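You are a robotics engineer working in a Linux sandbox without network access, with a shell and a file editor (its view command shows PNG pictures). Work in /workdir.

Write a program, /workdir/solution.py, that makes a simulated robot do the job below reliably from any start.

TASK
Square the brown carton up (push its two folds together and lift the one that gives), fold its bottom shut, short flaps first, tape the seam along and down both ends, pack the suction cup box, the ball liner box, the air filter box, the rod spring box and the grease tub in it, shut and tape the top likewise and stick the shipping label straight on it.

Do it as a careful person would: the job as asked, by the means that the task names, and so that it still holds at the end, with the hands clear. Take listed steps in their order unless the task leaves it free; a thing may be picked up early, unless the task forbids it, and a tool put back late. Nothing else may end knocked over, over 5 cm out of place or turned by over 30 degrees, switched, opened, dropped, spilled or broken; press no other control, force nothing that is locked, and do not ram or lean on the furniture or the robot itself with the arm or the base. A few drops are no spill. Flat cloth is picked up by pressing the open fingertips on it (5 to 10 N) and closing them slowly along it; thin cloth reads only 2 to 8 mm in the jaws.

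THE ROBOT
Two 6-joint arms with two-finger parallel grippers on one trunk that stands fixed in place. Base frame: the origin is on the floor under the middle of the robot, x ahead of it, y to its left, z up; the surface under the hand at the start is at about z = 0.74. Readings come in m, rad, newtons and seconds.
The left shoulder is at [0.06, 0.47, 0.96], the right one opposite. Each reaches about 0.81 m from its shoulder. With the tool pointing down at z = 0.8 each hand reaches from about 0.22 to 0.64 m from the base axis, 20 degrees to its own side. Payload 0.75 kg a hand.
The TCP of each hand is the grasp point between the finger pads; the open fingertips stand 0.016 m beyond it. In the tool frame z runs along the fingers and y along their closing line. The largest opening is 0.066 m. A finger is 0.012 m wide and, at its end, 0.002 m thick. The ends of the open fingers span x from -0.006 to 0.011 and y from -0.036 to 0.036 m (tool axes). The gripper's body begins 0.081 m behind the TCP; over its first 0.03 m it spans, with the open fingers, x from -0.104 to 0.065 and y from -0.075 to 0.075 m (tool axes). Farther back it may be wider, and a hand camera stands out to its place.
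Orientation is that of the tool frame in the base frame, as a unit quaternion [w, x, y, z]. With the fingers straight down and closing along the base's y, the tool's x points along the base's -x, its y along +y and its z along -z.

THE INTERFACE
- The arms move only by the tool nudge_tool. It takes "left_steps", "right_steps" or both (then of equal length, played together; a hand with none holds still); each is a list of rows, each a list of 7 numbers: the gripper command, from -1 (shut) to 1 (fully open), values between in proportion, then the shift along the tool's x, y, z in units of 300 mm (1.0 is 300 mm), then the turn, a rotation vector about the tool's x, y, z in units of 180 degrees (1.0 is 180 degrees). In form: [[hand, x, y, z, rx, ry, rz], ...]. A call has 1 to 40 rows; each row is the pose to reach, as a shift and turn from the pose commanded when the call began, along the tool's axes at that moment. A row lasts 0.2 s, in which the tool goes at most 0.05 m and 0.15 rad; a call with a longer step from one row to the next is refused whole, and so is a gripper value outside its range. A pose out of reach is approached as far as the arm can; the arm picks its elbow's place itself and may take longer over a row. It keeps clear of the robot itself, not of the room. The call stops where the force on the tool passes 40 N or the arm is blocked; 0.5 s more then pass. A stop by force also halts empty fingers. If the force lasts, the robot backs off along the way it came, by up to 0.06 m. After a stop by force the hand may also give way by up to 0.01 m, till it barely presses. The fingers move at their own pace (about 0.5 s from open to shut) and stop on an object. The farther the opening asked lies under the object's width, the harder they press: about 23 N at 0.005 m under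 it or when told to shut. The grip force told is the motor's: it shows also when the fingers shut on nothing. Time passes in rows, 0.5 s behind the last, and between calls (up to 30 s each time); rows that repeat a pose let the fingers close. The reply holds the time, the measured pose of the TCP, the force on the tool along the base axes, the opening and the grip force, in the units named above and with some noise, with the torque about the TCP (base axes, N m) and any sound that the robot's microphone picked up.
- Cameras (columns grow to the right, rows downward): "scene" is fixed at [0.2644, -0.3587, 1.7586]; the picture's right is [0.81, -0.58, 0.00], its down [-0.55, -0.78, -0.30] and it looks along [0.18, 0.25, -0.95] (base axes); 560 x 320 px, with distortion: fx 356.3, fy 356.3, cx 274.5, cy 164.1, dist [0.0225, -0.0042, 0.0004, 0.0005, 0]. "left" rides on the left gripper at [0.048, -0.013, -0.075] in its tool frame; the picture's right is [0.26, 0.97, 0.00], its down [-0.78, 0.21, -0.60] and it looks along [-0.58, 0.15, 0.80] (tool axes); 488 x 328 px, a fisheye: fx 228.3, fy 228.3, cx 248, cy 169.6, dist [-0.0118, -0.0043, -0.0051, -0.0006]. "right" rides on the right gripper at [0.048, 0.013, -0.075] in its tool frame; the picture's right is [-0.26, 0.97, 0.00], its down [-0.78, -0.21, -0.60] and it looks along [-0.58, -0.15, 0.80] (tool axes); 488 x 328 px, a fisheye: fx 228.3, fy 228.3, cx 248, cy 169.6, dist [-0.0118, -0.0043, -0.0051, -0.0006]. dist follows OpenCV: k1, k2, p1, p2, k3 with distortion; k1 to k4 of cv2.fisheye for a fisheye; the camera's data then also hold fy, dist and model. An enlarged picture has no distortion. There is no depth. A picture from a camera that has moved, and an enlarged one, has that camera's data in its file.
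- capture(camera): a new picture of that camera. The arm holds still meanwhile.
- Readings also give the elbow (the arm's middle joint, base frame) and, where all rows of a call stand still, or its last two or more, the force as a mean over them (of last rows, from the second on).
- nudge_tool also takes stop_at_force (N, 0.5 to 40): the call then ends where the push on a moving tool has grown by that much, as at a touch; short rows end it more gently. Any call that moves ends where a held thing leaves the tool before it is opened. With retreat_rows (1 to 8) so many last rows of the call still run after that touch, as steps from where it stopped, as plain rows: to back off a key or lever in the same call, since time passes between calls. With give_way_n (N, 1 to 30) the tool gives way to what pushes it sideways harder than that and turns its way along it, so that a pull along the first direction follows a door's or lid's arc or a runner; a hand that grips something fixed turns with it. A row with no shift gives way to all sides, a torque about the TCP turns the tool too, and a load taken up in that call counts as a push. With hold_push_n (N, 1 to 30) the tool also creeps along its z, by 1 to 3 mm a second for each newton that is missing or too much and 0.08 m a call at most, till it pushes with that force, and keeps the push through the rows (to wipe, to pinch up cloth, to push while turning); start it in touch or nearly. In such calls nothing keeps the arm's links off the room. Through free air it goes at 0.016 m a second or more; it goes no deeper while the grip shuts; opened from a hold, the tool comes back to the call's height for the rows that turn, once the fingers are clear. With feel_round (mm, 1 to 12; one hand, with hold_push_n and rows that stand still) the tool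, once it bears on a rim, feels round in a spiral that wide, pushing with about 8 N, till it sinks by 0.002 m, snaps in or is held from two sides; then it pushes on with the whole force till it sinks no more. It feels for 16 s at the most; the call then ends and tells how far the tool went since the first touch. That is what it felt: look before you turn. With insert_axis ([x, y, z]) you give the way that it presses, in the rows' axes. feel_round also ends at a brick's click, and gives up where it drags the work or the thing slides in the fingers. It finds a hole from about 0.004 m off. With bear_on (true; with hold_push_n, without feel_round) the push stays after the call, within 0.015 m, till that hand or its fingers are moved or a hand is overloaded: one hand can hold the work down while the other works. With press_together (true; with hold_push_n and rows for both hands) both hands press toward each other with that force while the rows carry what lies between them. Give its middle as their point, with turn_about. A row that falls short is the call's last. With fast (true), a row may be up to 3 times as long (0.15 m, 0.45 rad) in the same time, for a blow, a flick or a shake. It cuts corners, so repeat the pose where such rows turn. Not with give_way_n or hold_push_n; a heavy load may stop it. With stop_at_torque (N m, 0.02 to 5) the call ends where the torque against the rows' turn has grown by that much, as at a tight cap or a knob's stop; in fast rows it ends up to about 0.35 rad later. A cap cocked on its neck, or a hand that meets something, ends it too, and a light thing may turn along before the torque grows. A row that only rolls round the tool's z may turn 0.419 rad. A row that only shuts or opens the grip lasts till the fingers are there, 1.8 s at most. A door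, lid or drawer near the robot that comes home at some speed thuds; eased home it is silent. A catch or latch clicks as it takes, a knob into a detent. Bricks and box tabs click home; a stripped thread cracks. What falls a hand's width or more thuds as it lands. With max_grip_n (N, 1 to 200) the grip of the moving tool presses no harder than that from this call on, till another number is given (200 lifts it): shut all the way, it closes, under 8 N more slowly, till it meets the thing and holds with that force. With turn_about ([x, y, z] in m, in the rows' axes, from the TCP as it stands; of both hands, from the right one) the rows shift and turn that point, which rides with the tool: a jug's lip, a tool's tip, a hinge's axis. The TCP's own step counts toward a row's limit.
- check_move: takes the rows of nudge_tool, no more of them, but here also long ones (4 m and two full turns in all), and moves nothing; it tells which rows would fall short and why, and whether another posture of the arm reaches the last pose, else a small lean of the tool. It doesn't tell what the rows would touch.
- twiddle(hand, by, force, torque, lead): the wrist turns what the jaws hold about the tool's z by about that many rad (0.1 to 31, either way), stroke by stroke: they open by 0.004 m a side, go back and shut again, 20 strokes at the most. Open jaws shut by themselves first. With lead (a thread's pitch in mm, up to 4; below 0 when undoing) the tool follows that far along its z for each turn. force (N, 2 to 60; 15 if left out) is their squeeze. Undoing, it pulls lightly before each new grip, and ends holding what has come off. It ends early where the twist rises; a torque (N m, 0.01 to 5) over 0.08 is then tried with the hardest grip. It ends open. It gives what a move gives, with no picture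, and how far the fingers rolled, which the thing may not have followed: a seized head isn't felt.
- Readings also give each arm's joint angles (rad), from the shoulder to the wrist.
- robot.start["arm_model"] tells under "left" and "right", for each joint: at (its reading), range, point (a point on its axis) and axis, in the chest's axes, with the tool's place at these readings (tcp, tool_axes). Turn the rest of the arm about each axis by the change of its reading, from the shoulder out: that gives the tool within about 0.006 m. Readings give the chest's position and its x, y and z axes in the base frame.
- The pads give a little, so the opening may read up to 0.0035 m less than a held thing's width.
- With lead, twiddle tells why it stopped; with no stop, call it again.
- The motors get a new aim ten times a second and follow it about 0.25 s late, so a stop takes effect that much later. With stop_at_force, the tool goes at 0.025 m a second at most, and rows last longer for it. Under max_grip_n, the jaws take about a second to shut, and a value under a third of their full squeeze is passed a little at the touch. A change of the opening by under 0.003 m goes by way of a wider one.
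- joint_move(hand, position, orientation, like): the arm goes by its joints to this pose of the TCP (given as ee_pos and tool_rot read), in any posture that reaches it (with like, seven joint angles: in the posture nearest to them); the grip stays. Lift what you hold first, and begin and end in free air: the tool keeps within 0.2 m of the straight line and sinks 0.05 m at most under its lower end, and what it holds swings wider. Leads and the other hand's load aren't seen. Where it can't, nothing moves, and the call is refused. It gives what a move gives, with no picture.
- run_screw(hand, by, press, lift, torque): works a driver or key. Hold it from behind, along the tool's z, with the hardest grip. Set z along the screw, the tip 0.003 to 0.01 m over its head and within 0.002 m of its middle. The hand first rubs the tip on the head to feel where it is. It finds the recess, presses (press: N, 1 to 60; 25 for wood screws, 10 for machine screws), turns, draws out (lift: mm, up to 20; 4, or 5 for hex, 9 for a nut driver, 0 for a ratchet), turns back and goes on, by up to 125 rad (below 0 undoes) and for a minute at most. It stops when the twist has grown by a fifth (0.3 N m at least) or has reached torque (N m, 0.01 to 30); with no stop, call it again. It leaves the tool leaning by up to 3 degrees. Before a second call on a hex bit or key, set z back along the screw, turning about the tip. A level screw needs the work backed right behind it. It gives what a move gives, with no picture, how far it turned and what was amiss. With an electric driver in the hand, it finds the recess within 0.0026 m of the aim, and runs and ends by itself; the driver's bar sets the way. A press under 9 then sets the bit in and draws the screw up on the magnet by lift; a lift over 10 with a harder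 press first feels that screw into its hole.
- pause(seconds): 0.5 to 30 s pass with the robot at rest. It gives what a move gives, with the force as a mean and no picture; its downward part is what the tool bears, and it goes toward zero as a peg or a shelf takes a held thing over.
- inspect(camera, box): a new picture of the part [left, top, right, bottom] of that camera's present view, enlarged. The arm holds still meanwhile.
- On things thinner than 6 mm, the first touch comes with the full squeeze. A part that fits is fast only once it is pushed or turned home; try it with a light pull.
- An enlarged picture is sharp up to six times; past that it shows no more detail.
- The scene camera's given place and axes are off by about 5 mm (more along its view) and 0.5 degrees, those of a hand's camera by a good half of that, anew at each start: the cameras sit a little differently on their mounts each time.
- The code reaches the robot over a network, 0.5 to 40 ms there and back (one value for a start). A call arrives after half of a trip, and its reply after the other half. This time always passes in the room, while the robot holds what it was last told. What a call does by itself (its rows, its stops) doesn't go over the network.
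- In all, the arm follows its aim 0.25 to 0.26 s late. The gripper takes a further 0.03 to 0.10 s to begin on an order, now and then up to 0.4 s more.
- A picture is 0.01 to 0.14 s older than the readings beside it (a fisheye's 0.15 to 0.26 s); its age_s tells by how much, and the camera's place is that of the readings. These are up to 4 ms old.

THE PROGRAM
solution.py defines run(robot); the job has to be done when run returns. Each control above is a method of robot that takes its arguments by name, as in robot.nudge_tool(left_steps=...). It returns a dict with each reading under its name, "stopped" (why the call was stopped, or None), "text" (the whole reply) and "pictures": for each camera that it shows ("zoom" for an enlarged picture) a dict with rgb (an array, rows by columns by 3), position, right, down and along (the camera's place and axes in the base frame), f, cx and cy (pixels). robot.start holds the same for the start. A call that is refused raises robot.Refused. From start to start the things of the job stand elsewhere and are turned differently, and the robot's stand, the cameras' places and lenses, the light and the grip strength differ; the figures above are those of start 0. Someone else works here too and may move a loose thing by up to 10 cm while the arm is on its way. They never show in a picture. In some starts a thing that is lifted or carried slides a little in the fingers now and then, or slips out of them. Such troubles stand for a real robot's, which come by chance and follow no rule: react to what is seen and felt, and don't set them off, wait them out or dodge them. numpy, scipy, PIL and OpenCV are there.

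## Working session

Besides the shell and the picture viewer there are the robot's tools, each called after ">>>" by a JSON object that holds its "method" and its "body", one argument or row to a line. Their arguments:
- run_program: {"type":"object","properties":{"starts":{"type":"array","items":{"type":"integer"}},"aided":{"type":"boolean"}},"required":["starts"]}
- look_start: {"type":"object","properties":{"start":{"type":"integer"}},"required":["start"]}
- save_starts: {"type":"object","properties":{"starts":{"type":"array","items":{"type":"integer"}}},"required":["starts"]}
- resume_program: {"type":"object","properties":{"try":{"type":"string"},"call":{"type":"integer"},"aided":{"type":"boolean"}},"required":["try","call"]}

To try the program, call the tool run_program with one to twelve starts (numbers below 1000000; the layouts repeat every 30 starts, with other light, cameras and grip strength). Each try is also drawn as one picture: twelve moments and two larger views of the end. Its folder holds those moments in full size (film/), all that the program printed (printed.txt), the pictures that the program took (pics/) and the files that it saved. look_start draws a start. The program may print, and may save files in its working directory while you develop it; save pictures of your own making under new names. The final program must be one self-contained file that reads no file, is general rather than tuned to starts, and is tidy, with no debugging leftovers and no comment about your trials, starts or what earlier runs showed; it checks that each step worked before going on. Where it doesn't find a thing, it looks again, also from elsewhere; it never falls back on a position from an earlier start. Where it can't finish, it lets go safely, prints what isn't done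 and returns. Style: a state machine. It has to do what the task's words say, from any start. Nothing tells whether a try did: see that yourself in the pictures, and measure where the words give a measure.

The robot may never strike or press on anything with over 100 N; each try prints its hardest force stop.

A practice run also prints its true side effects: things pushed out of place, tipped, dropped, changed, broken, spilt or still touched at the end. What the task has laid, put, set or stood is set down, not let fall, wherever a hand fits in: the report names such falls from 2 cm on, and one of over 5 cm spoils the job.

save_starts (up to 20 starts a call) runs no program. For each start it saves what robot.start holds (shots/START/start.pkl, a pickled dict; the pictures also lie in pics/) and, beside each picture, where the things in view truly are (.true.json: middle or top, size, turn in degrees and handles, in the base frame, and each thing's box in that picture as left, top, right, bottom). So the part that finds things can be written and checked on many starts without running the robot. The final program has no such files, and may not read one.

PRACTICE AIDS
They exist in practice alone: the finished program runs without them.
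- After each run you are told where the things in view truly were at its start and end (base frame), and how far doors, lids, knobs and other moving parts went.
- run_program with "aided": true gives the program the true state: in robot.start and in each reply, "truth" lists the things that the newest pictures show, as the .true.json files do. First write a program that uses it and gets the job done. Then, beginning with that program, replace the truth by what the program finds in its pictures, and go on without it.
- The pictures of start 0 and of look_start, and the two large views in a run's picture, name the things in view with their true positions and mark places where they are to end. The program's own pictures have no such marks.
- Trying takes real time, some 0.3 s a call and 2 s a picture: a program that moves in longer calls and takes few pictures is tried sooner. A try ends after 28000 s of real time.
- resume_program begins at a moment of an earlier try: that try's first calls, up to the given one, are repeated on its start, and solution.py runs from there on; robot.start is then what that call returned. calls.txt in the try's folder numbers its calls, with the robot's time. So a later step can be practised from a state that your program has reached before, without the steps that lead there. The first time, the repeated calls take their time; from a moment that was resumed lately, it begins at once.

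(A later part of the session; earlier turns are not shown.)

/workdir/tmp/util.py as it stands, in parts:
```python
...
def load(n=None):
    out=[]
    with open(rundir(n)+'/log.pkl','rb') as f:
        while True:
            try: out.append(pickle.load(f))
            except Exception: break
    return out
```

View /workdir/tmp/a.png

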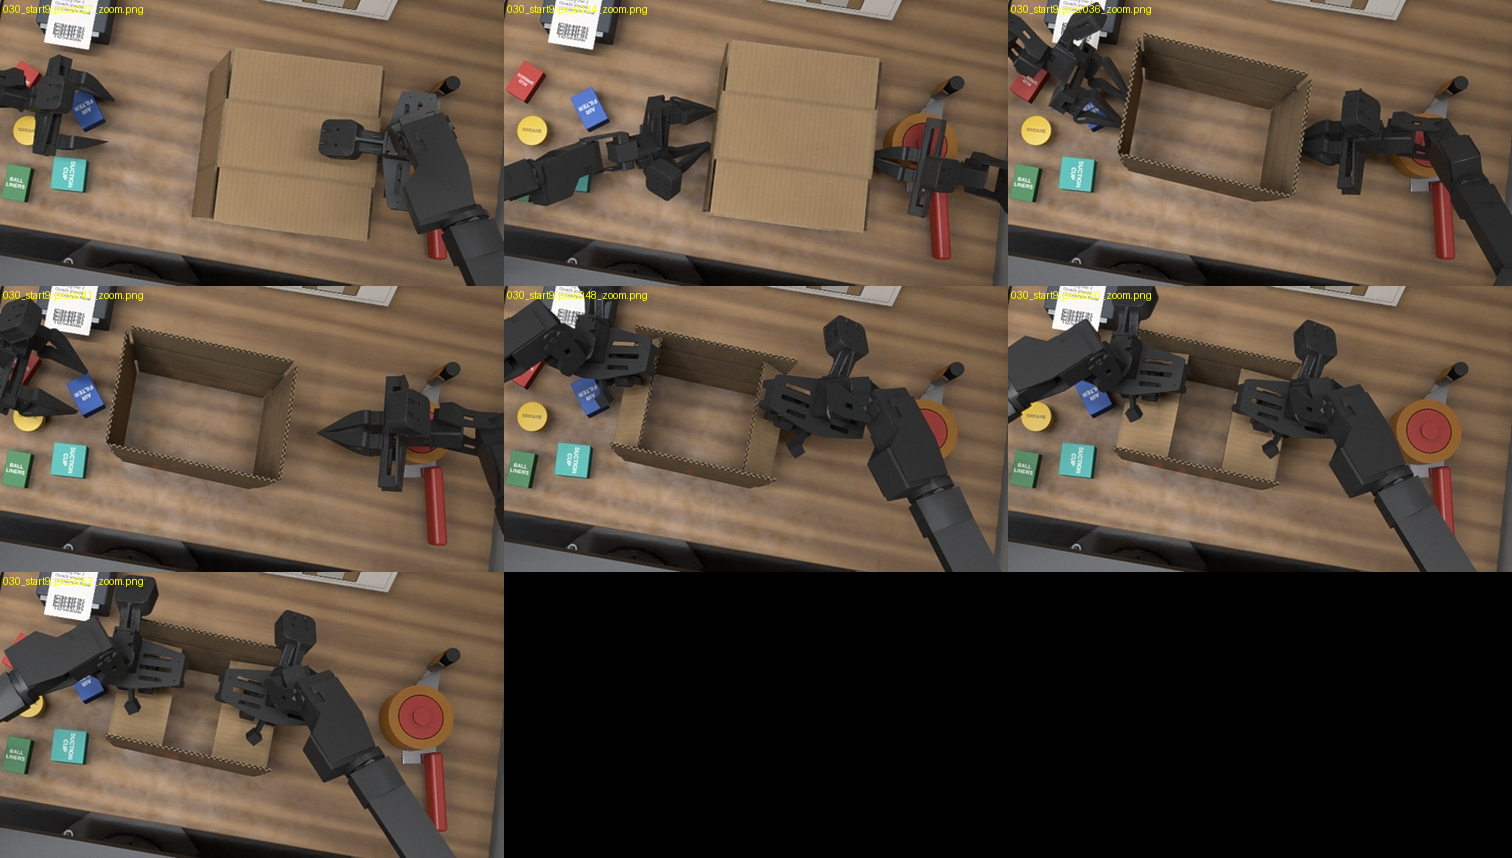

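```bash
cd /workdir && cat dev/base.py dev/motion.py
```

```text
import math, json, time
import numpy as np, cv2
from scipy.spatial.transform import Rotation as Rot

np.set_printoptions(precision=4, suppress=True, linewidth=160)
UP = np.array([0., 0., 1.])
def V(*a): return np.array(a, float)
def unit(v): v = np.asarray(v, float); return v / np.linalg.norm(v)
def rot(axis, deg): return Rot.from_rotvec(unit(axis) * math.radians(deg)).as_matrix()
def rotz(deg): return rot(UP, deg)
def rvec(R): return Rot.from_matrix(R).as_rotvec()
def rmat(v): return Rot.from_rotvec(v).as_matrix()
def q2m(q): return Rot.from_quat([q[1], q[2], q[3], q[0]]).as_matrix()
def m2q(R):
    q = Rot.from_matrix(R).as_quat(); return [float(q[3]), float(q[0]), float(q[1]), float(q[2])]
def frame(z, y):
    z = unit(z); y = np.asarray(y, float); y = unit(y - z * (y @ z))
    return np.column_stack([np.cross(y, z), y, z])
DOWN = frame([0, 0, -1], [0, 1, 0])

def Ry(a): c, s = math.cos(a), math.sin(a); return np.array([[c, 0, s], [0, 1, 0], [-s, 0, c]])
def Rz(a): c, s = math.cos(a), math.sin(a); return np.array([[c, -s, 0], [s, c, 0], [0, 0, 1]])

class Kin:
    """Waist, shoulder, elbow and a spherical wrist."""
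    IDX = [0, 1, 3, 4, 5, 6]
    def __init__(s, model, chest):
        at = np.array(model['at'])[s.IDX]; pt = np.array(model['point'])[s.IDX]
        s.rng = np.array(model['range'])[s.IDX]
        m = model['axis'][0][2]
        s.sign = V(m, 1, 1, m, 1, m)
        s.shoulder = pt[1] + chest
        s.upper = (Rz(m * at[0]) @ Ry(at[1])).T @ (pt[2] - pt[1]) * V(1, 0, 1)
        s.fore = np.linalg.norm(pt[4] - pt[2]); s.hand = np.linalg.norm(model['tcp'] - pt[4])
    def chain(s, q):
        q = q * s.sign
        R1 = Rz(q[0]); elbow = s.shoulder + R1 @ Ry(q[1]) @ s.upper
        R3 = R1 @ Ry(q[1] + q[2]); wrist = elbow + s.fore * R3[:, 2]
        R5 = R3 @ Rz(q[3]) @ Ry(q[4]); R = R5 @ Rz(q[5])
        pts = np.array([s.shoulder, s.shoulder, elbow, (elbow + 2 * wrist) / 3, wrist, wrist + 0.105 * R[:, 2]])
        axs = np.array([UP, R1[:, 1], R1[:, 1], R3[:, 2], R5[:, 1], R[:, 2]]) * s.sign[:, None]
        return wrist + s.hand * R[:, 2], R, pts, axs
    def fk(s, q): return s.chain(q)[:2]
    def jac(s, q):
        p, R, pts, axs = s.chain(q)
        return np.vstack([np.cross(axs, p - pts).T, axs.T])
    def solutions(s, p, R):
        w = p - s.hand * R[:, 2] - s.shoulder
        d = np.linalg.norm(w); up = np.linalg.norm(s.upper); bend = math.atan2(s.upper[0], s.upper[2])
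        c = (d * d - up * up - s.fore ** 2) / (2 * up * s.fore)
        if abs(c) > 0.975: return []
        e = math.acos(c); q1 = math.atan2(w[1], w[0])
        q2 = math.acos(w[2] / d) - math.atan2(s.fore * math.sin(e), up + s.fore * c) - bend
        M = (Rz(q1) @ Ry(q2 + e + bend)).T @ R
        q5 = math.acos(min(1, max(-1, M[2, 2])))
        out = []
        for f in (1, -1):
            q = V(q1, q2, e + bend, math.atan2(f * M[1, 2], f * M[0, 2]), f * q5, math.atan2(f * M[2, 1], -f * M[2, 0])) * s.sign
            if (q > s.rng[:, 0] + 0.06).all() and (q < s.rng[:, 1] - 0.06).all(): out.append(q)
        return out
    def ik(s, p, R, near):
        return min(s.solutions(p, R), key=lambda q: np.abs(q - near).sum(), default=None)

def project(c, P):
    d = np.asarray(P, float) - c['position']
    x, y, z = d @ c['right'], d @ c['down'], d @ c['along']
    k = c.get('dist'); 
    if c.get('model') == 'fisheye':
        r = np.hypot(x, y) + 1e-12; t = np.arctan2(r, z); t2 = t * t
        g = t * (1 + t2 * (k[0] + t2 * (k[1] + t2 * (k[2] + t2 * k[3])))) / r
        x, y = x * g, y * g
    else:
        x, y = x / z, y / z
        if k is not None:
            r2 = x * x + y * y; g = 1 + r2 * (k[0] + r2 * (k[1] + r2 * k[4]))
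            x, y = x * g + 2 * k[2] * x * y + k[3] * (r2 + 2 * x * x), y * g + k[2] * (r2 + 2 * y * y) + 2 * k[3] * x * y
    return np.stack([c['cx'] + c['f'] * x, c['cy'] + c.get('fy', c['f']) * y], -1)

def rays(c, uv):
    uv = np.asarray(uv, float)
    x, y = (uv[..., 0] - c['cx']) / c['f'], (uv[..., 1] - c['cy']) / c.get('fy', c['f'])
    k = c.get('dist'); z = np.ones_like(x)
    if c.get('model') == 'fisheye':
        r = np.hypot(x, y) + 1e-12; t = r.copy()
        for _ in range(8):
            t2 = t * t; t = r / (1 + t2 * (k[0] + t2 * (k[1] + t2 * (k[2] + t2 * k[3]))))
        x, y, z = x / r * np.sin(t), y / r * np.sin(t), np.cos(t)
    elif k is not None:
        x0, y0 = x, y
        for _ in range(6):
            r2 = x * x + y * y; g = 1 + r2 * (k[0] + r2 * (k[1] + r2 * k[4]))
            x, y = (x0 - 2 * k[2] * x * y - k[3] * (r2 + 2 * x * x)) / g, (y0 - k[2] * (r2 + 2 * y * y) - 2 * k[3] * x * y) / g
    d = x[..., None] * c['right'] + y[..., None] * c['down'] + z[..., None] * c['along']
    return d / np.linalg.norm(d, axis=-1, keepdims=True)

def on_plane(c, uv, z):
    d = rays(c, uv)
    return c['position'] + d * ((z - c['position'][2]) / d[..., 2])[..., None]

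HULL = np.array([(x, s * y, z) for s in (1, -1) for x, y, z in (
    (4, 36, 16), (-20, 57, -45), (29, 57, -45), (19, 75, -72), (-19, 75, -72), (19, 75, -100), (-19, 75, -100), (62, 28, -70), (62, 28, -92),
    (-60, 25, -90), (-115, 25, -95), (-115, 25, -140), (35, 35, -140), (-35, 35, -230), (35, 35, -230))]) / 1000
def hull(p, R): return p + HULL @ R.T

HANDS = ('left', 'right')
CAM_AT = {'left': V(0.048, -0.013, -0.075), 'right': V(0.048, 0.013, -0.075)}
TABLE = 0.74
OPEN = 0.066
SAG = V(0, 0.003, 0.003, 0.015, 0.015, 0.03)            # rad per N m of gravity torque
STICK = V(0.003, 0.010, 0.006, 0.0015, 0.0015, 0.004)   # rad lost to friction

class Trouble(Exception):
    pass

def gravity(kin, q):
    p, R, pts, axs = kin.chain(q)
    masses = [(0.8, pts[1] + 0.7 * (pts[2] - pts[1]), 1), (0.33, pts[2] + 0.55 * (pts[3] - pts[2]), 2),
              (0.4, (pts[3] + pts[4]) / 2, 3), (0.1, (pts[4] + pts[5]) / 2, 4), (0.55, p - R @ V(0.008, 0, 0.115), 5)]
    tau = np.zeros(6)
    for m, c, link in masses:
        d = c - pts[:link + 1]
        tau[:link + 1] += 9.81 * m * (d[:, 0] * axs[:link + 1, 1] - d[:, 1] * axs[:link + 1, 0])
    return tau

class Arm:
    def __init__(s, name, start):
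        s.name = name
        s.kin = Kin(start['arm_model'][name], V(*start['chest position']))
        s.off = np.zeros(6)
        s.read(start)
        s.stick = np.zeros(6)
        s.trim = np.zeros(6)
        s.cmd = s.kin.fk(s.q - SAG * gravity(s.kin, s.q))
        s.qd = s.q + s.off
        s.grip = s.width
    def read(s, r):
        n = s.name
        s.rp, s.rR = V(*r[n + '_ee_pos']), q2m(r[n + '_tool_rot'])
        s.q = V(*r[n + '_joint angles'])[Kin.IDX]
        s.width, s.squeeze = r[n + '_grip_width'], r[n + '_grasp_force']
        s.force = V(*r.get(n + '_mean force', r[n + '_force']))
        s.torque = V(*r[n + '_torque'])
    @property
    def pose(s):
        p0, R0 = s.kin.fk(s.q); p1, R1 = s.kin.fk(s.q + s.off)
        return s.rp + p1 - p0, R1 @ R0.T @ s.rR
    @property
    def goal(s): return s.kin.fk(s.qd)
    def command(s, q):
        qr = q - s.off
        return s.kin.fk(qr - SAG * gravity(s.kin, qr) + s.stick + s.trim)

class Bot:
    def __init__(s, robot):
        s.robot = robot
        s.arm = {h: Arm(h, robot.start) for h in HANDS}
        s.last = robot.start
    def take(s, r):
        s.last = r
        for a in s.arm.values(): a.read(r)
        return r
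    def resync(s, h):
        a = s.arm[h]
        a.cmd = (a.rp.copy(), a.rR.copy()); a.qd = a.q + a.off; a.stick[:] = 0; a.trim[:] = 0
    def jump(s, h, p, R, seed=None):
        a = s.arm[h]
        q = a.kin.ik(p, R, a.qd if seed is None else seed)
        if q is None: raise Trouble(f'{h} hand cannot reach {p}')
        a.stick = STICK * np.sign(q - a.qd); a.trim[:] = 0
        cp, cR = a.command(q)
        r = s.take(s.robot.joint_move(hand=h, position=cp.tolist(), orientation=m2q(cR), like=np.insert(q - a.off, 2, 0).tolist()))
        a.cmd, a.qd = (cp, cR), q
        if r['stopped']: s.resync(h); raise Trouble(r['stopped'])
    def move(s, left=None, right=None, speed=0.15, turn=0.6, hold=0, **options):
        """ways: lists of (position, axes[, opening]); the two hands pass their n-th points together."""
        ways = {h: w for h, w in (('left', left), ('right', right)) if w is not None}
        ways = {h: [w] if isinstance(w, tuple) else list(w) for h, w in ways.items()}
        n = max(map(len, ways.values()))
        for h, w in ways.items():
            a = s.arm[h]; full = [(*a.goal, a.grip)]
            for k in w + [w[-1]] * (n - len(w)):
                full.append((np.asarray(k[0], float), k[1], k[2] if len(k) > 2 else full[-1][2]))
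            ways[h] = full
        times = np.r_[0, np.cumsum([max(max(np.linalg.norm(w[i + 1][0] - w[i][0]) / speed,
                                 np.linalg.norm(rvec(w[i + 1][1] @ w[i][1].T)) / turn, 1e-3) for w in ways.values()) for i in range(n)])]
        count = max(1, math.ceil(times[-1] / 0.2))
        plan = {}
        for h, w in ways.items():
            a = s.arm[h]; q = a.qd; plan[h] = []; kept = a.stick.copy()
            for t in np.r_[np.arange(1, count + 1) / count, np.ones(hold)] * times[-1]:
                i = min(n - 1, int(np.searchsorted(times, t - 1e-9)) - 1); i = max(i, 0)
                f = (t - times[i]) / (times[i + 1] - times[i])
                p = w[i][0] + f * (w[i + 1][0] - w[i][0])
                R = rmat(f * rvec(w[i + 1][1] @ w[i][1].T)) @ w[i][1]
                q2 = a.kin.ik(p, R, q)
                if q2 is None or np.abs(q2 - q).max() > 0.9:
                    a.stick = kept; raise Trouble(f'{h} hand cannot reach {p}, {q2}')
                a.stick = np.clip(a.stick + 2 * (q2 - q), -STICK, STICK); q = q2
                plan[h].append((*a.command(q), w[i + 1][2], q))
        for k in range(0, count + hold, 40):
            rows = {}
            for h in ways:
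                p0, R0 = s.arm[h].cmd
                rows[h + '_steps'] = [[float(np.clip(2 * g / OPEN - 1, -1, 1)), *(R0.T @ (p - p0) / 0.3).tolist(), *(rvec(R0.T @ R) / math.pi).tolist()]
                                      for p, R, g, q in plan[h][k:k + 40]]
            r = s.take(s.robot.nudge_tool(**rows, **options))
            for h in ways:
                a = s.arm[h]; p, R, a.grip, a.qd = plan[h][k:k + 40][-1]; a.cmd = (p, R)
            if r['stopped']:
                for h in ways: s.resync(h)
                return r['stopped']
    def grip(s, h, opening, rows=3, **options):
        return s.move(**{h: (*s.arm[h].goal, opening)}, hold=rows - 1, **options)
    def settle(s, *hands):
        for h in hands:
            a = s.arm[h]; a.trim += a.qd - a.q - a.off
        return s.move(**{h: s.arm[h].goal for h in hands}, hold=1)
```

```bash
cd /workdir && cat dev/rec.py dev/dbg.py dev/s1.py dev/s2.py dev/e6.py dev/run.sh tmp/z.sh; ls runs | tail -5; tail -30 runs/030_start9/printed.txt
```

```text
import pickle
class Rec:
    """development only: logs every call and reply"""
    def __init__(s, robot):
        s._r = robot; s.start = robot.start; s.Refused = robot.Refused; s.n = 0
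        s.f = open('log.pkl', 'wb'); pickle.dump(('start', {}, robot.start), s.f); s.f.flush()
    def __getattr__(s, name):
        def call(**k):
            s.n += 1
            r = getattr(s._r, name)(**k)
            pickle.dump((name, k, r), s.f); s.f.flush()
            return r
        return call
OFFS={9:{'left':[-0.6,-0.3,0.3,2,1.3,-0.1],'right':[-0.5,0.4,-0.5,0.5,1.3,-1]},1:{'left':[-0.2,-0.3,-0.3,1.8,-0.9,1.],'right':[-0.7,0,-0.5,0.4,2.1,2.6]}}
import os
def startno(): return int(os.getcwd().split('start')[-1].split('_')[0])
def mkbot(robot):
    b=Bot(Rec(robot))
    for h in HANDS:
        a=b.arm[h]; a.off=np.radians(OFFS[startno()][h]); a.qd=a.q+a.off
    return b
def say(b,tag,*hs):
    for h in hs or HANDS:
        a=b.arm[h]; p,R=a.pose; gp,gR=a.goal
        print(f'#{b.robot.n} {tag} {h[0]} p',np.round(p,3),'err',np.round((p-gp)*1000,1),np.round(np.degrees(rvec(R@gR.T)),1),'F',np.round(a.force,0),'w',a.width,b.last['stopped'] or '')
def shot(b,P,half=60,cam='scene'):
    c=b.robot.start['pictures']['scene'] if 'scene' in b.robot.start.get('pictures',{}) else None
    if c is None:
        if not hasattr(b,'sc'): b.sc=b.robot.capture(camera='scene')['pictures']['scene']
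        c=b.sc
    u,v=project(c,P); H,W=c['rgb'].shape[:2]
    r=b.robot.inspect(camera='scene',box=[int(max(0,u-half*1.75)),int(max(0,v-half)),int(min(W,u+half*1.75)),int(min(H,v+half))])
    return r
def tell(r,pat='carton'):
    print('   ', '; '.join(t['name'].replace('brown carton','c')+(f" {t['now']:.0f}" if 'now' in t else f" {t.get('centre')} y{t.get('yaw')} t{t.get('tilt')}") for t in sorted(r.get('truth',[]),key=lambda t:t['name']) if pat in t['name'] and 'inside' not in t['name']))
def truth(r,name):
    return [t for t in r['truth'] if t['name']==name][0]
def tilted(lean_dir,deg,xdir):
    """tool pointing down, its body leaning toward lean_dir; tool x toward xdir"""
    z=-(UP*math.cos(math.radians(deg))+unit(lean_dir)*math.sin(math.radians(deg)))
    return frame(z,np.cross(z,xdir))
TIP=V(0.004,0,0.016)
def at(p,R,g=None,tip=TIP): return (p-R@tip,R) if g is None else (p-R@tip,R,g)
class _P(pickle.Pickler):
    def reducer_override(s,o):
        if isinstance(o,type) and o.__module__=='<run_path>': return (eval,(f"__import__('builtins')._G['{o.__name__}']",))
        return NotImplemented
import builtins; builtins._G=globals()
def ck(b,**extra):
    """checkpoint for resume"""
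    rb=b.robot; b.robot=None; last=b.last; b.last=None
    with open(f'ck_{rb.n}.pkl','wb') as f: _P(f).dump((b,extra,rb.n))
    b.robot=rb; b.last=last
    print('CHECKPOINT',rb.n)
def resume(robot,run,n):
    import glob
    b,extra,n=pickle.load(open(glob.glob(f'/workdir/runs/{run}*/ck_{n}.pkl')[0],'rb'))
    b.robot=Rec(robot); b.robot.n=n; b.last={'stopped':None}
    return b,extra
def look(b,P=(0.42,-0.2,0.82),half=85,pat='carton'):
    r=shot(b,V(*P),half); tell(r,pat); return r
L,W,H,FL=0.23,0.16,0.10,0.08
def cosd(x): return math.cos(math.radians(x))
def sind(x): return math.sin(math.radians(x))
def forked(lean_dir,deg,flip=1):
    """tool down, leaning toward lean_dir, fingers closing in the plane of the lean"""
    z=-(UP*cosd(deg)+unit(lean_dir)*sind(deg))
    return frame(z,flip*np.asarray(lean_dir))
def tipdist(b):
    (pl,Rl),(pr,Rr)=b.arm['left'].pose,b.arm['right'].pose
    return np.linalg.norm(pl+Rl@TIP-pr-Rr@TIP)
def open_up(b,O,a):
    RL=tilted(-a,24,-a); RR=tilted(a,10,a)
    b.move(left=[at(O-a*0.012+UP*0.12,RL,0.066),at(O-a*0.012+UP*0.015,RL)],right=[at(O+a*0.405+UP*0.12,RR,0.066),at(O+a*0.405+UP*0.015,RR)])
    b.move(left=at(O-a*0.012+UP*0.005,RL),right=at(O+a*0.405+UP*0.002,RR),speed=0.02); say(b,'down')
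    b.move(left=at(O+a*0.012+UP*0.005,RL),speed=0.02)
    b.move(right=[at(O+a*(0.39-d)+UP*z,RR) for d,z in ((0.0,0.002),(0.015,0.018),(0.05,0.022))],speed=0.02,hold=2); say(b,f'push'); print(tipdist(b))
    look(b,pat='wall')
    b.move(right=at(O+a*(0.39-0.05)+UP*0.07,RR),speed=0.03,hold=1); say(b,'lift'); print(tipdist(b)); look(b,pat='wall')
    C=V(-0.005,0,0)
    def corner(th,s,ov,press=0):
        return at(O+a*(s-ov+L+W*cosd(th))+UP*(0.004+W*sind(th)-press),tilted(a,np.interp(th,[30,60,100],[10,0,-32]),a),tip=C)
    for ths in ((40,50,60,70),(80,90,100,105)):
        Lw=[]; Rw=[]
        for th in ths:
            s=0.012+0.10*(cosd(25)-cosd(th)); h=np.interp(th,[20,60],[0.008,0.025])
            RL=tilted(-a,np.interp(th,[25,70,105],[24,33,58]),-a)
            Lw.append(at(O+a*(s+(h-0.007)*cosd(th)/sind(th))+UP*h,RL))
            Rw.append(corner(th,s,np.interp(th,[40,60,100],[0.03,0.018,0.012]),np.interp(th,[80,105],[0,0.006])))
        b.move(left=Lw,right=Rw,speed=0.04,hold=1); say(b,f'th{th}'); look(b,pat='wall')
    pl,Rl=Lw[-1]
    b.move(left=[(pl-a*0.03+UP*0.015,Rl),(pl-a*0.07+UP*0.04,Rl),(pl-a*0.14+UP*0.08,Rl)],right=[corner(th,s,0.008,0.007) for th in (112,118,122)],speed=0.06); say(b,'away'); look(b,pat='wall')
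    for th in (130,138):
        b.move(right=corner(th,s,0.004,0.007),speed=0.03,hold=1); say(b,f'over{th}','right'); look(b,pat='wall')
    b.move(right=[corner(th,s,0,-0.002) for th in (130,120,110,100,90,80)],speed=0.04)
    p,R=b.arm['right'].goal; b.move(right=(p+UP*0.05+a*0.02,R)); r=look(b,pat='carton')
def T(r,n):
    t=[t for t in r['truth'] if t['name']=='brown carton '+n]
    return t[0] if t else None
def squeeze_pose(c,n,e,half,kappa=30,g=None):
    """n: from the hand to the carton; e: side to which the hand's body leans"""
    z=n*cosd(kappa)-e*sind(kappa)
    R=frame(z,np.cross(z,-e))
    return at(c-n*half,R,g,V(0,0,0.016))
def roll(b,c0,c1,a0,a1,half,sign=1,top=0.91):
    """quarter turn about the horizontal axis a (left to right); sign 1 raises the near side"""
    def both(c,a,psi,gap):
        e=rot(-a,psi*sign)@UP
        return squeeze_pose(c,a,e,half+gap,g=OPEN),squeeze_pose(c,-a,rot(-a,psi*sign*0.3)@UP,half+gap,g=0)
    def go(keys,**k):
        ps=[both(*x) for x in keys]
        return b.move(left=[p[0] for p in ps],right=[p[1] for p in ps],**k)
    l,r=both(c0+UP*0.10,a0,-45,0.03)
    b.jump('left',*l[:2]); b.jump('right',*r[:2])
    go([(c0,a0,-45,0.025)]); say(b,'beside')
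    go([(c0,a0,-45,-0.010)],speed=0.03,hold=1); say(b,'squeezed'); look(b,pat='wall')
    keys=[]
    for f in np.linspace(0.15,1,7):
        c=c0+(c1-c0)*f; psi=-45+90*max(0,(f-0.15)/0.85)
        c[2]=np.interp(f,[0,0.15,0.45,0.8,1],[c0[2],c0[2]+0.04,top,top,c1[2]+0.015])
        keys.append((c,unit(a0+(a1-a0)*f),psi,-0.010))
    go(keys,speed=0.08,turn=0.5,hold=1); say(b,'rolled'); look(b)
    go([(c1,a1,45,-0.010)],speed=0.03,hold=1); say(b,'down')
    go([(c1,a1,45,0.025)],speed=0.04); go([(c1+UP*0.08,a1,20,0.05)])
    return look(b)
def short_flaps(b,c,a,zr,top=135):
    """c: middle; a: left to right; zr: height of the creases"""
    n=np.cross(UP,a)
    def pose(side,ang,r=0.05,out=0.0):
        o=a*side                      # outward
        hinge=c*V(1,1,0)+UP*zr+o*0.1135
        along=UP*cosd(ang)-o*sind(ang); normal=o*cosd(ang)+UP*sind(ang)
        lean=np.interp(ang,[0,90,135],[35,20,12])
        R=forked(o,lean,side*(-1)); R=rot(R[:,1],-8*1)@R if False else R
        return at(hinge+along*r+normal*(0.005+out),R,0.0)
    for h,s in (('left',-1),('right',1)):
        p,R,g=pose(s,0,0.06,0.03); b.jump(h,p+UP*0.03,R)
    b.move(left=pose(-1,0,0.06,0.02),right=pose(1,0,0.06,0.02)); say(b,'outside')
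    for angs in ((0,15,30,45),(60,75,90),(105,120),(top,)):
        b.move(left=[pose(-1,t,np.interp(t,[0,90],[0.06,0.045])) for t in angs],right=[pose(1,t,np.interp(t,[0,90],[0.06,0.045])) for t in angs],speed=0.04,hold=1); say(b,f'{angs[-1]}'); look(b)
    b.move(left=[pose(-1,t,0.045) for t in (110,85,60)],right=[pose(1,t,0.045) for t in (110,85,60)],speed=0.04)
    (pl,Rl),(pr,Rr)=b.arm['left'].goal,b.arm['right'].goal
    b.move(left=(pl+UP*0.06-a*0.1,Rl),right=(pr+UP*0.06+a*0.1,Rr)); return look(b)
def run(robot):
    b,_=resume(robot,'028',20)
    a=rotz(2)@V(0,-1,0)
    c0=V(0.420,-0.238,0.823)
    r=roll(b,c0,V(0.41,-0.10,0.872),a,V(0,-1,0),0.1185)
    l,rr=V(*T(r,'left wall')['centre']),V(*T(r,'right wall')['centre'])
    ck(b,c=(l+rr)/2,a=unit(rr-l))
    short_flaps(b,(l+rr)/2,unit(rr-l),0.92)
    ck(b)
#!/bin/bash
cd /workdir; dev/mk.sh dev/base.py dev/motion.py dev/rec.py dev/dbg.py "$@"
#!/bin/bash
# montage of the last run's pictures: z.sh pattern cols scale
cd /workdir; d=$(ls -dt runs/*|head -1); rm -f tmp/a.png; python3 tmp/mont.py tmp/a.png ${2:-3} ${3:-1.0} $(ls $d/pics/*.png | grep -v 000_ | grep -E "${1:-zoom}")
026_start9
027_start9
028_start9
029_start9
030_start9
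#29 down l p [0.426 0.033 0.878] err [10.1 10.6  0.3] [ 0.3 -0.4  1. ] F [-3.  8.  2.] w 0.066 
#29 down r p [ 0.419 -0.232  0.881] err [ 6.9 -9.7  1.5] [-0.3 -0.4 -1.4] F [ 2. -6.  4.] w 0.0 
    c [0.335, -0.097, 0.871] y-93.0 t90; c back bottom flap 0; c front bottom flap 1; c left bottom flap -0; c left top flap -0; c left wall 93; c right bottom flap -0; c right top flap 0; c right wall 93
CHECKPOINT 32
#35 outside l p [0.428 0.05  0.995] err [ 0.8 -0.2  2.1] [ 0.  -0.4 -0.1] F [ 0. -1.  2.] w 0.0 
#35 outside r p [ 0.414 -0.246  0.994] err [ 0.4 -1.2  1.2] [-0.2 -0.3 -0.1] F [ 1. -0.  2.] w 0.0 
#36 45 l p [ 0.437 -0.     0.983] err [12.1  9.6  8.3] [-0.6 -0.7  1.5] F [-5. 10.  2.] w 0.0 
#36 45 r p [ 0.422 -0.19   0.978] err [ 5.9 -5.3  2.9] [ 0.3 -0.5 -1. ] F [-5. -6.  3.] w 0.0 
    c [0.336, -0.092, 0.871] y-93.0 t90; c back bottom flap 0; c back wall 89; c front bottom flap 1; c left bottom flap 31; c left wall 91; c right bottom flap 36; c right top flap 0; c right wall 91
#38 90 l p [ 0.428 -0.024  0.953] err [ 4.1 -0.5 12.6] [-1.3 -0.9  0.6] F [-5.  7.  4.] w 0.0 
#38 90 r p [ 0.418 -0.168  0.946] err [0.8 3.2 5.8] [ 0.9 -0.6 -0.1] F [-4. -2.  4.] w 0.0 
    c [0.331, -0.091, 0.871] y-93.0 t90; c back bottom flap 0; c back wall 89; c front bottom flap 1; c left bottom flap 73; c left wall 91; c right bottom flap 77; c right top flap 0; c right wall 91
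#40 120 l p [ 0.425 -0.025  0.93 ] err [ 0.5 -4.  12.4] [-1.7 -1.2 -0. ] F [-4.  3.  4.] w 0.0 
#40 120 r p [ 0.417 -0.168  0.923] err [-0.3  5.4  5.3] [ 0.9 -0.7  0.1] F [-5. -1.  3.] w 0.0 
    c [0.329, -0.091, 0.871] y-93.0 t90; c back bottom flap 0; c back wall 90; c front bottom flap 1; c left bottom flap 101; c left wall 90; c right bottom flap 105; c right top flap 0; c right wall 90
Traceback (most recent call last):
  File "solution.py", line 368, in run
    short_flaps(b,(l+rr)/2,unit(rr-l),0.92)
    ~~~~~~~~~~~^^^^^^^^^^^^^^^^^^^^^^^^^^^^
  File "solution.py", line 357, in short_flaps
    b.move(left=[pose(-1,t,np.interp(t,[0,90],[0.06,0.045])) for t in angs],right=[pose(1,t,np.interp(t,[0,90],[0.06,0.045])) for t in angs],speed=0.04,hold=1); say(b,f'{angs[-1]}'); look(b)
    ~~~~~~^^^^^^^^^^^^^^^^^^^^^^^^^^^^^^^^^^^^^^^^^^^^^^^^^^^^^^^^^^^^^^^^^^^^^^^^^^^^^^^^^^^^^^^^^^^^^^^^^^^^^^^^^^^^^^^^^^^^^^^^^^^^^^^^^^^^^^^^^^^^^^^^^^^^^
  File "solution.py", line 197, in move
    a.stick = kept; raise Trouble(f'{h} hand cannot reach {p}, {q2}')
                    ^^^^^^^^^^^^^^^^^^^^^^^^^^^^^^^^^^^^^^^^^^^^^^^^^
<run_path>.Trouble: left hand cannot reach [ 0.4243 -0.0158  0.9074], [0.8813 0.9287 0.6067 0.1411 1.4512 0.8283]
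```

```bash
cd /workdir && ls runs/030_start9 runs/030_start9/film; cat tmp/plan.py tmp/util.py tmp/mont.py; python3 - <<'E'
import json
t=json.load(open('shots/9/pics/000_scene.true.json'))
print(type(t))
for x in (t if isinstance(t,list) else t.get('things',t)): print(x)
E
```

```text
runs/030_start9:
calls.txt
ck_32.pkl
film
film.png
log.pkl
pics
printed.txt
solution.py

runs/030_start9/film:
00_32s.png
01_37s.png
02_37s.png
03_40s.png
04_40s.png
05_46s.png
06_46s.png
07_53s.png
08_53s.png
09_59s.png
10_59s.png
11_62s.png
import sys,pickle,json; sys.path.insert(0,'dev')
from base import *
ims=[]
for s in map(int,sys.argv[1:]):
    st=pickle.load(open(f'shots/{s}/start.pkl','rb')); c=st['pictures']['scene']
    xs=np.arange(0.85,0.15,-0.003); ys=np.arange(0.42,-0.72,-0.003)
    P=np.stack(np.broadcast_arrays(xs[:,None],ys[None,:],0.75),-1)
    uv=project(c,P).astype(np.float32)
    im=cv2.remap(c['rgb'][...,::-1].copy(),uv[...,0],uv[...,1],cv2.INTER_LINEAR)
    for x in np.arange(0.2,0.9,0.1):
        for y in np.arange(-0.7,0.45,0.1):
            cv2.circle(im,(int((0.42-y)/0.003),int((0.85-x)/0.003)),2 if abs(y)<0.01 or abs(x-0.5)<0.01 else 1,(255,255,0),-1)
    cv2.putText(im,str(s),(5,20),0,0.7,(0,0,255),2)
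    ims.append(im)
while len(ims)%4: ims.append(ims[0]*0)
cv2.imwrite('tmp/a.png',np.vstack([np.hstack(ims[i:i+4]) for i in range(0,len(ims),4)]))
import sys,pickle,glob,os
sys.path.insert(0,'/workdir/dev'); sys.path.insert(0,'/workdir/tmp')
def rundir(n=None):
    if n is None: return sorted(glob.glob('/workdir/runs/*'),key=lambda d:(int(os.path.basename(d).split('_')[0]),d))[-1]
    return glob.glob(f'/workdir/runs/{int(n):03d}_*')[0] if str(n).isdigit() else n
def load(n=None):
    out=[]
    with open(rundir(n)+'/log.pkl','rb') as f:
        while True:
            try: out.append(pickle.load(f))
            except Exception: break
    return out
import sys
from PIL import Image, ImageDraw
def mont(files,out,cols=3,scale=1.0,labels=None):
    ims=[Image.open(f).convert('RGB') for f in files]
    ims=[i.resize((int(i.width*scale),int(i.height*scale)),Image.LANCZOS) for i in ims]
    w=max(i.width for i in ims);h=max(i.height for i in ims)
    rows=(len(ims)+cols-1)//cols
    M=Image.new('RGB',(w*cols,h*rows))
    d=ImageDraw.Draw(M)
    for k,i in enumerate(ims):
        M.paste(i,((k%cols)*w,(k//cols)*h))
        d.text(((k%cols)*w+3,(k//cols)*h+3),labels[k] if labels else files[k][-28:],fill=(255,255,0))
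    M.save(out)
if __name__=='__main__':
    mont(sys.argv[4:],sys.argv[1],int(sys.argv[2]),float(sys.argv[3]))
<class 'dict'>
{'name': 'suction cup box', 'centre': [0.324, 0.103, 0.76], 'size': [0.055, 0.055, 0.04], 'yaw': -176.0, 'tilt': 0, 'foot_top_z': [0.74, 0.78], 'box': [209, 168, 232, 190]}
{'name': 'brown carton inside', 'top': [0.365, -0.095, 0.823], 'size': [0.218, 0.148], 'yaw': -90.0}
{'name': 'ball liner box', 'centre': [0.295, 0.19, 0.755], 'size': [0.04, 0.06, 0.03], 'yaw': -90.0, 'tilt': 0, 'foot_top_z': [0.74, 0.77], 'box': [180, 175, 200, 195]}
{'name': 'air filter box', 'centre': [0.44, 0.096, 0.76], 'size': [0.042, 0.062, 0.04], 'yaw': 127.0, 'tilt': 0, 'foot_top_z': [0.74, 0.78], 'box': [218, 127, 242, 153]}
{'name': 'rod spring box', 'centre': [0.471, 0.218, 0.754], 'size': [0.04, 0.062, 0.028], 'yaw': 67.0, 'tilt': 0, 'foot_top_z': [0.74, 0.768], 'box': [180, 111, 204, 137]}
{'name': 'grease tub', 'centre': [0.386, 0.185, 0.759], 'size': [0.051, 0.051, 0.038], 'yaw': -86.0, 'tilt': 0, 'foot_top_z': [0.74, 0.778], 'box': [188, 144, 206, 162]}
{'name': 'shipping label', 'centre': [0.59, 0.14, 0.815], 'size': [0.076, 0.114, 0.0], 'yaw': -90.0, 'tilt': 0, 'foot_top_z': [0.814, 0.816], 'box': [205, 61, 238, 104]}
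{'name': 'brown carton front bottom flap', 'centre': [0.319, -0.095, 0.742], 'handles': [[0.286, -0.058, 0.742]], 'moves': 'turns', 'axis': [0.0, 1.0, 0.0], 'pivot': [0.359, -0.095, 0.742], 'now': 0.0, 'shut_open': [90.0, 0.0], 'box': [247, 196, 303, 208]}
{'name': 'brown carton left bottom flap', 'centre': [0.323, -0.06, 0.748], 'handles': [[0.29, -0.086, 0.749]], 'moves': 'turns', 'axis': [0.0, -1.0, 0.03], 'pivot': [0.363, -0.06, 0.748], 'now': 0.0, 'shut_open': [90.0, 0.0], 'box': [247, 171, 302, 207]}
{'name': 'brown carton back bottom flap', 'centre': [0.319, -0.255, 0.751], 'handles': [[0.286, -0.292, 0.751]], 'moves': 'turns', 'axis': [0.0, -1.0, 0.0], 'pivot': [0.359, -0.255, 0.751], 'now': 0.0, 'shut_open': [90.0, 0.0], 'box': [302, 190, 382, 218]}
{'name': 'brown carton left wall', 'centre': [0.41, -0.06, 0.748], 'moves': 'turns', 'axis': [-1.0, 0.0, 0.0], 'pivot': [0.41, -0.14, 0.749], 'now': 2.0, 'shut_open': [90.0, 0.0], 'box': [252, 139, 310, 176]}
{'name': 'brown carton back wall', 'centre': [0.41, -0.255, 0.751], 'moves': 'turns', 'axis': [-1.0, 0.0, 0.0], 'pivot': [0.41, -0.37, 0.749], 'now': 178.0, 'shut_open': [90.0, 0.0], 'box': [308, 148, 389, 195]}
{'name': 'brown carton left top flap', 'centre': [0.497, -0.06, 0.748], 'handles': [[0.53, -0.06, 0.748]], 'moves': 'turns', 'axis': [0.0, 1.0, -0.03], 'pivot': [0.457, -0.06, 0.748], 'now': 0.0, 'shut_open': [90.0, 0.0], 'box': [258, 114, 313, 149]}
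{'name': 'brown carton front top flap', 'centre': [0.501, -0.095, 0.742], 'handles': [[0.534, -0.095, 0.742]], 'moves': 'turns', 'axis': [0.0, -1.0, 0.0], 'pivot': [0.461, -0.095, 0.742], 'now': 0.0, 'shut_open': [90.0, 0.0], 'box': [263, 113, 316, 148]}
{'name': 'brown carton back top flap', 'centre': [0.501, -0.255, 0.751], 'handles': [[0.534, -0.255, 0.751]], 'moves': 'turns', 'axis': [0.0, 1.0, 0.0], 'pivot': [0.461, -0.255, 0.751], 'now': 0.0, 'shut_open': [90.0, 0.0], 'box': [315, 120, 391, 159]}
{'name': 'folded teal t-shirt', 'centre': [0.386, 0.41, 0.791], 'size': [0.189, 0.229, 0.021], 'yaw': -90.0, 'tilt': 0, 'foot_top_z': [0.779, 0.804], 'box': [80, 101, 150, 182]}
```

>>> {"method": "look_start", "body": {
  "start": 9
}}

```text
clock: 0.0
left_ee_pos: [0.3163, 0.1572, 1.0541]
left_tool_rot: [-0.007, 0.003, 1.0, 0.008]
left_force: [-0.1, -0.3, 0.6]
left_torque: [0.01, 0.01, 0.04]
left_grip_width: 0.066
left_grasp_force: 0.1
left_joint angles: [0.883, 0.168, 0.0, 1.377, 0.002, 1.618, 0.878]
left_elbow: [0.1291, 0.3859, 1.2461]
right_ee_pos: [0.3243, -0.1393, 0.9943]
right_tool_rot: [-0.007, -0.002, 1.0, -0.008]
right_force: [0.8, 0.3, 0.3]
right_torque: [-0.02, -0.02, 0.01]
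right_grip_width: 0.066
right_grasp_force: 0.0
right_joint angles: [0.895, 0.246, 0.0, 1.468, 0.0, 1.45, 0.89]
right_elbow: [0.142, -0.3679, 1.237]
chest position: [-0.0, -0.0001, 0.9601]
chest axes: [[1.0, 0.0, 0.0], [0.0, 1.0, 0.0], [0.0, 0.0, 1.0]]
pictures: runs/031_start9/pics/000_scene.png, runs/031_start9/pics/000_right.png, runs/031_start9/pics/000_left.png
```

```bash
cd /workdir && python3 tmp/mont.py tmp/a.png 2 1.4 runs/031_start9/pics/000_scene.png runs/031_start9/pics/000_right.png runs/031_start9/pics/000_left.png runs/030_start9/film/11_62s.png; python3 -c "
from PIL import Image; print(Image.open('runs/030_start9/film.png').size)"
```

```text
(1280, 1000)
```

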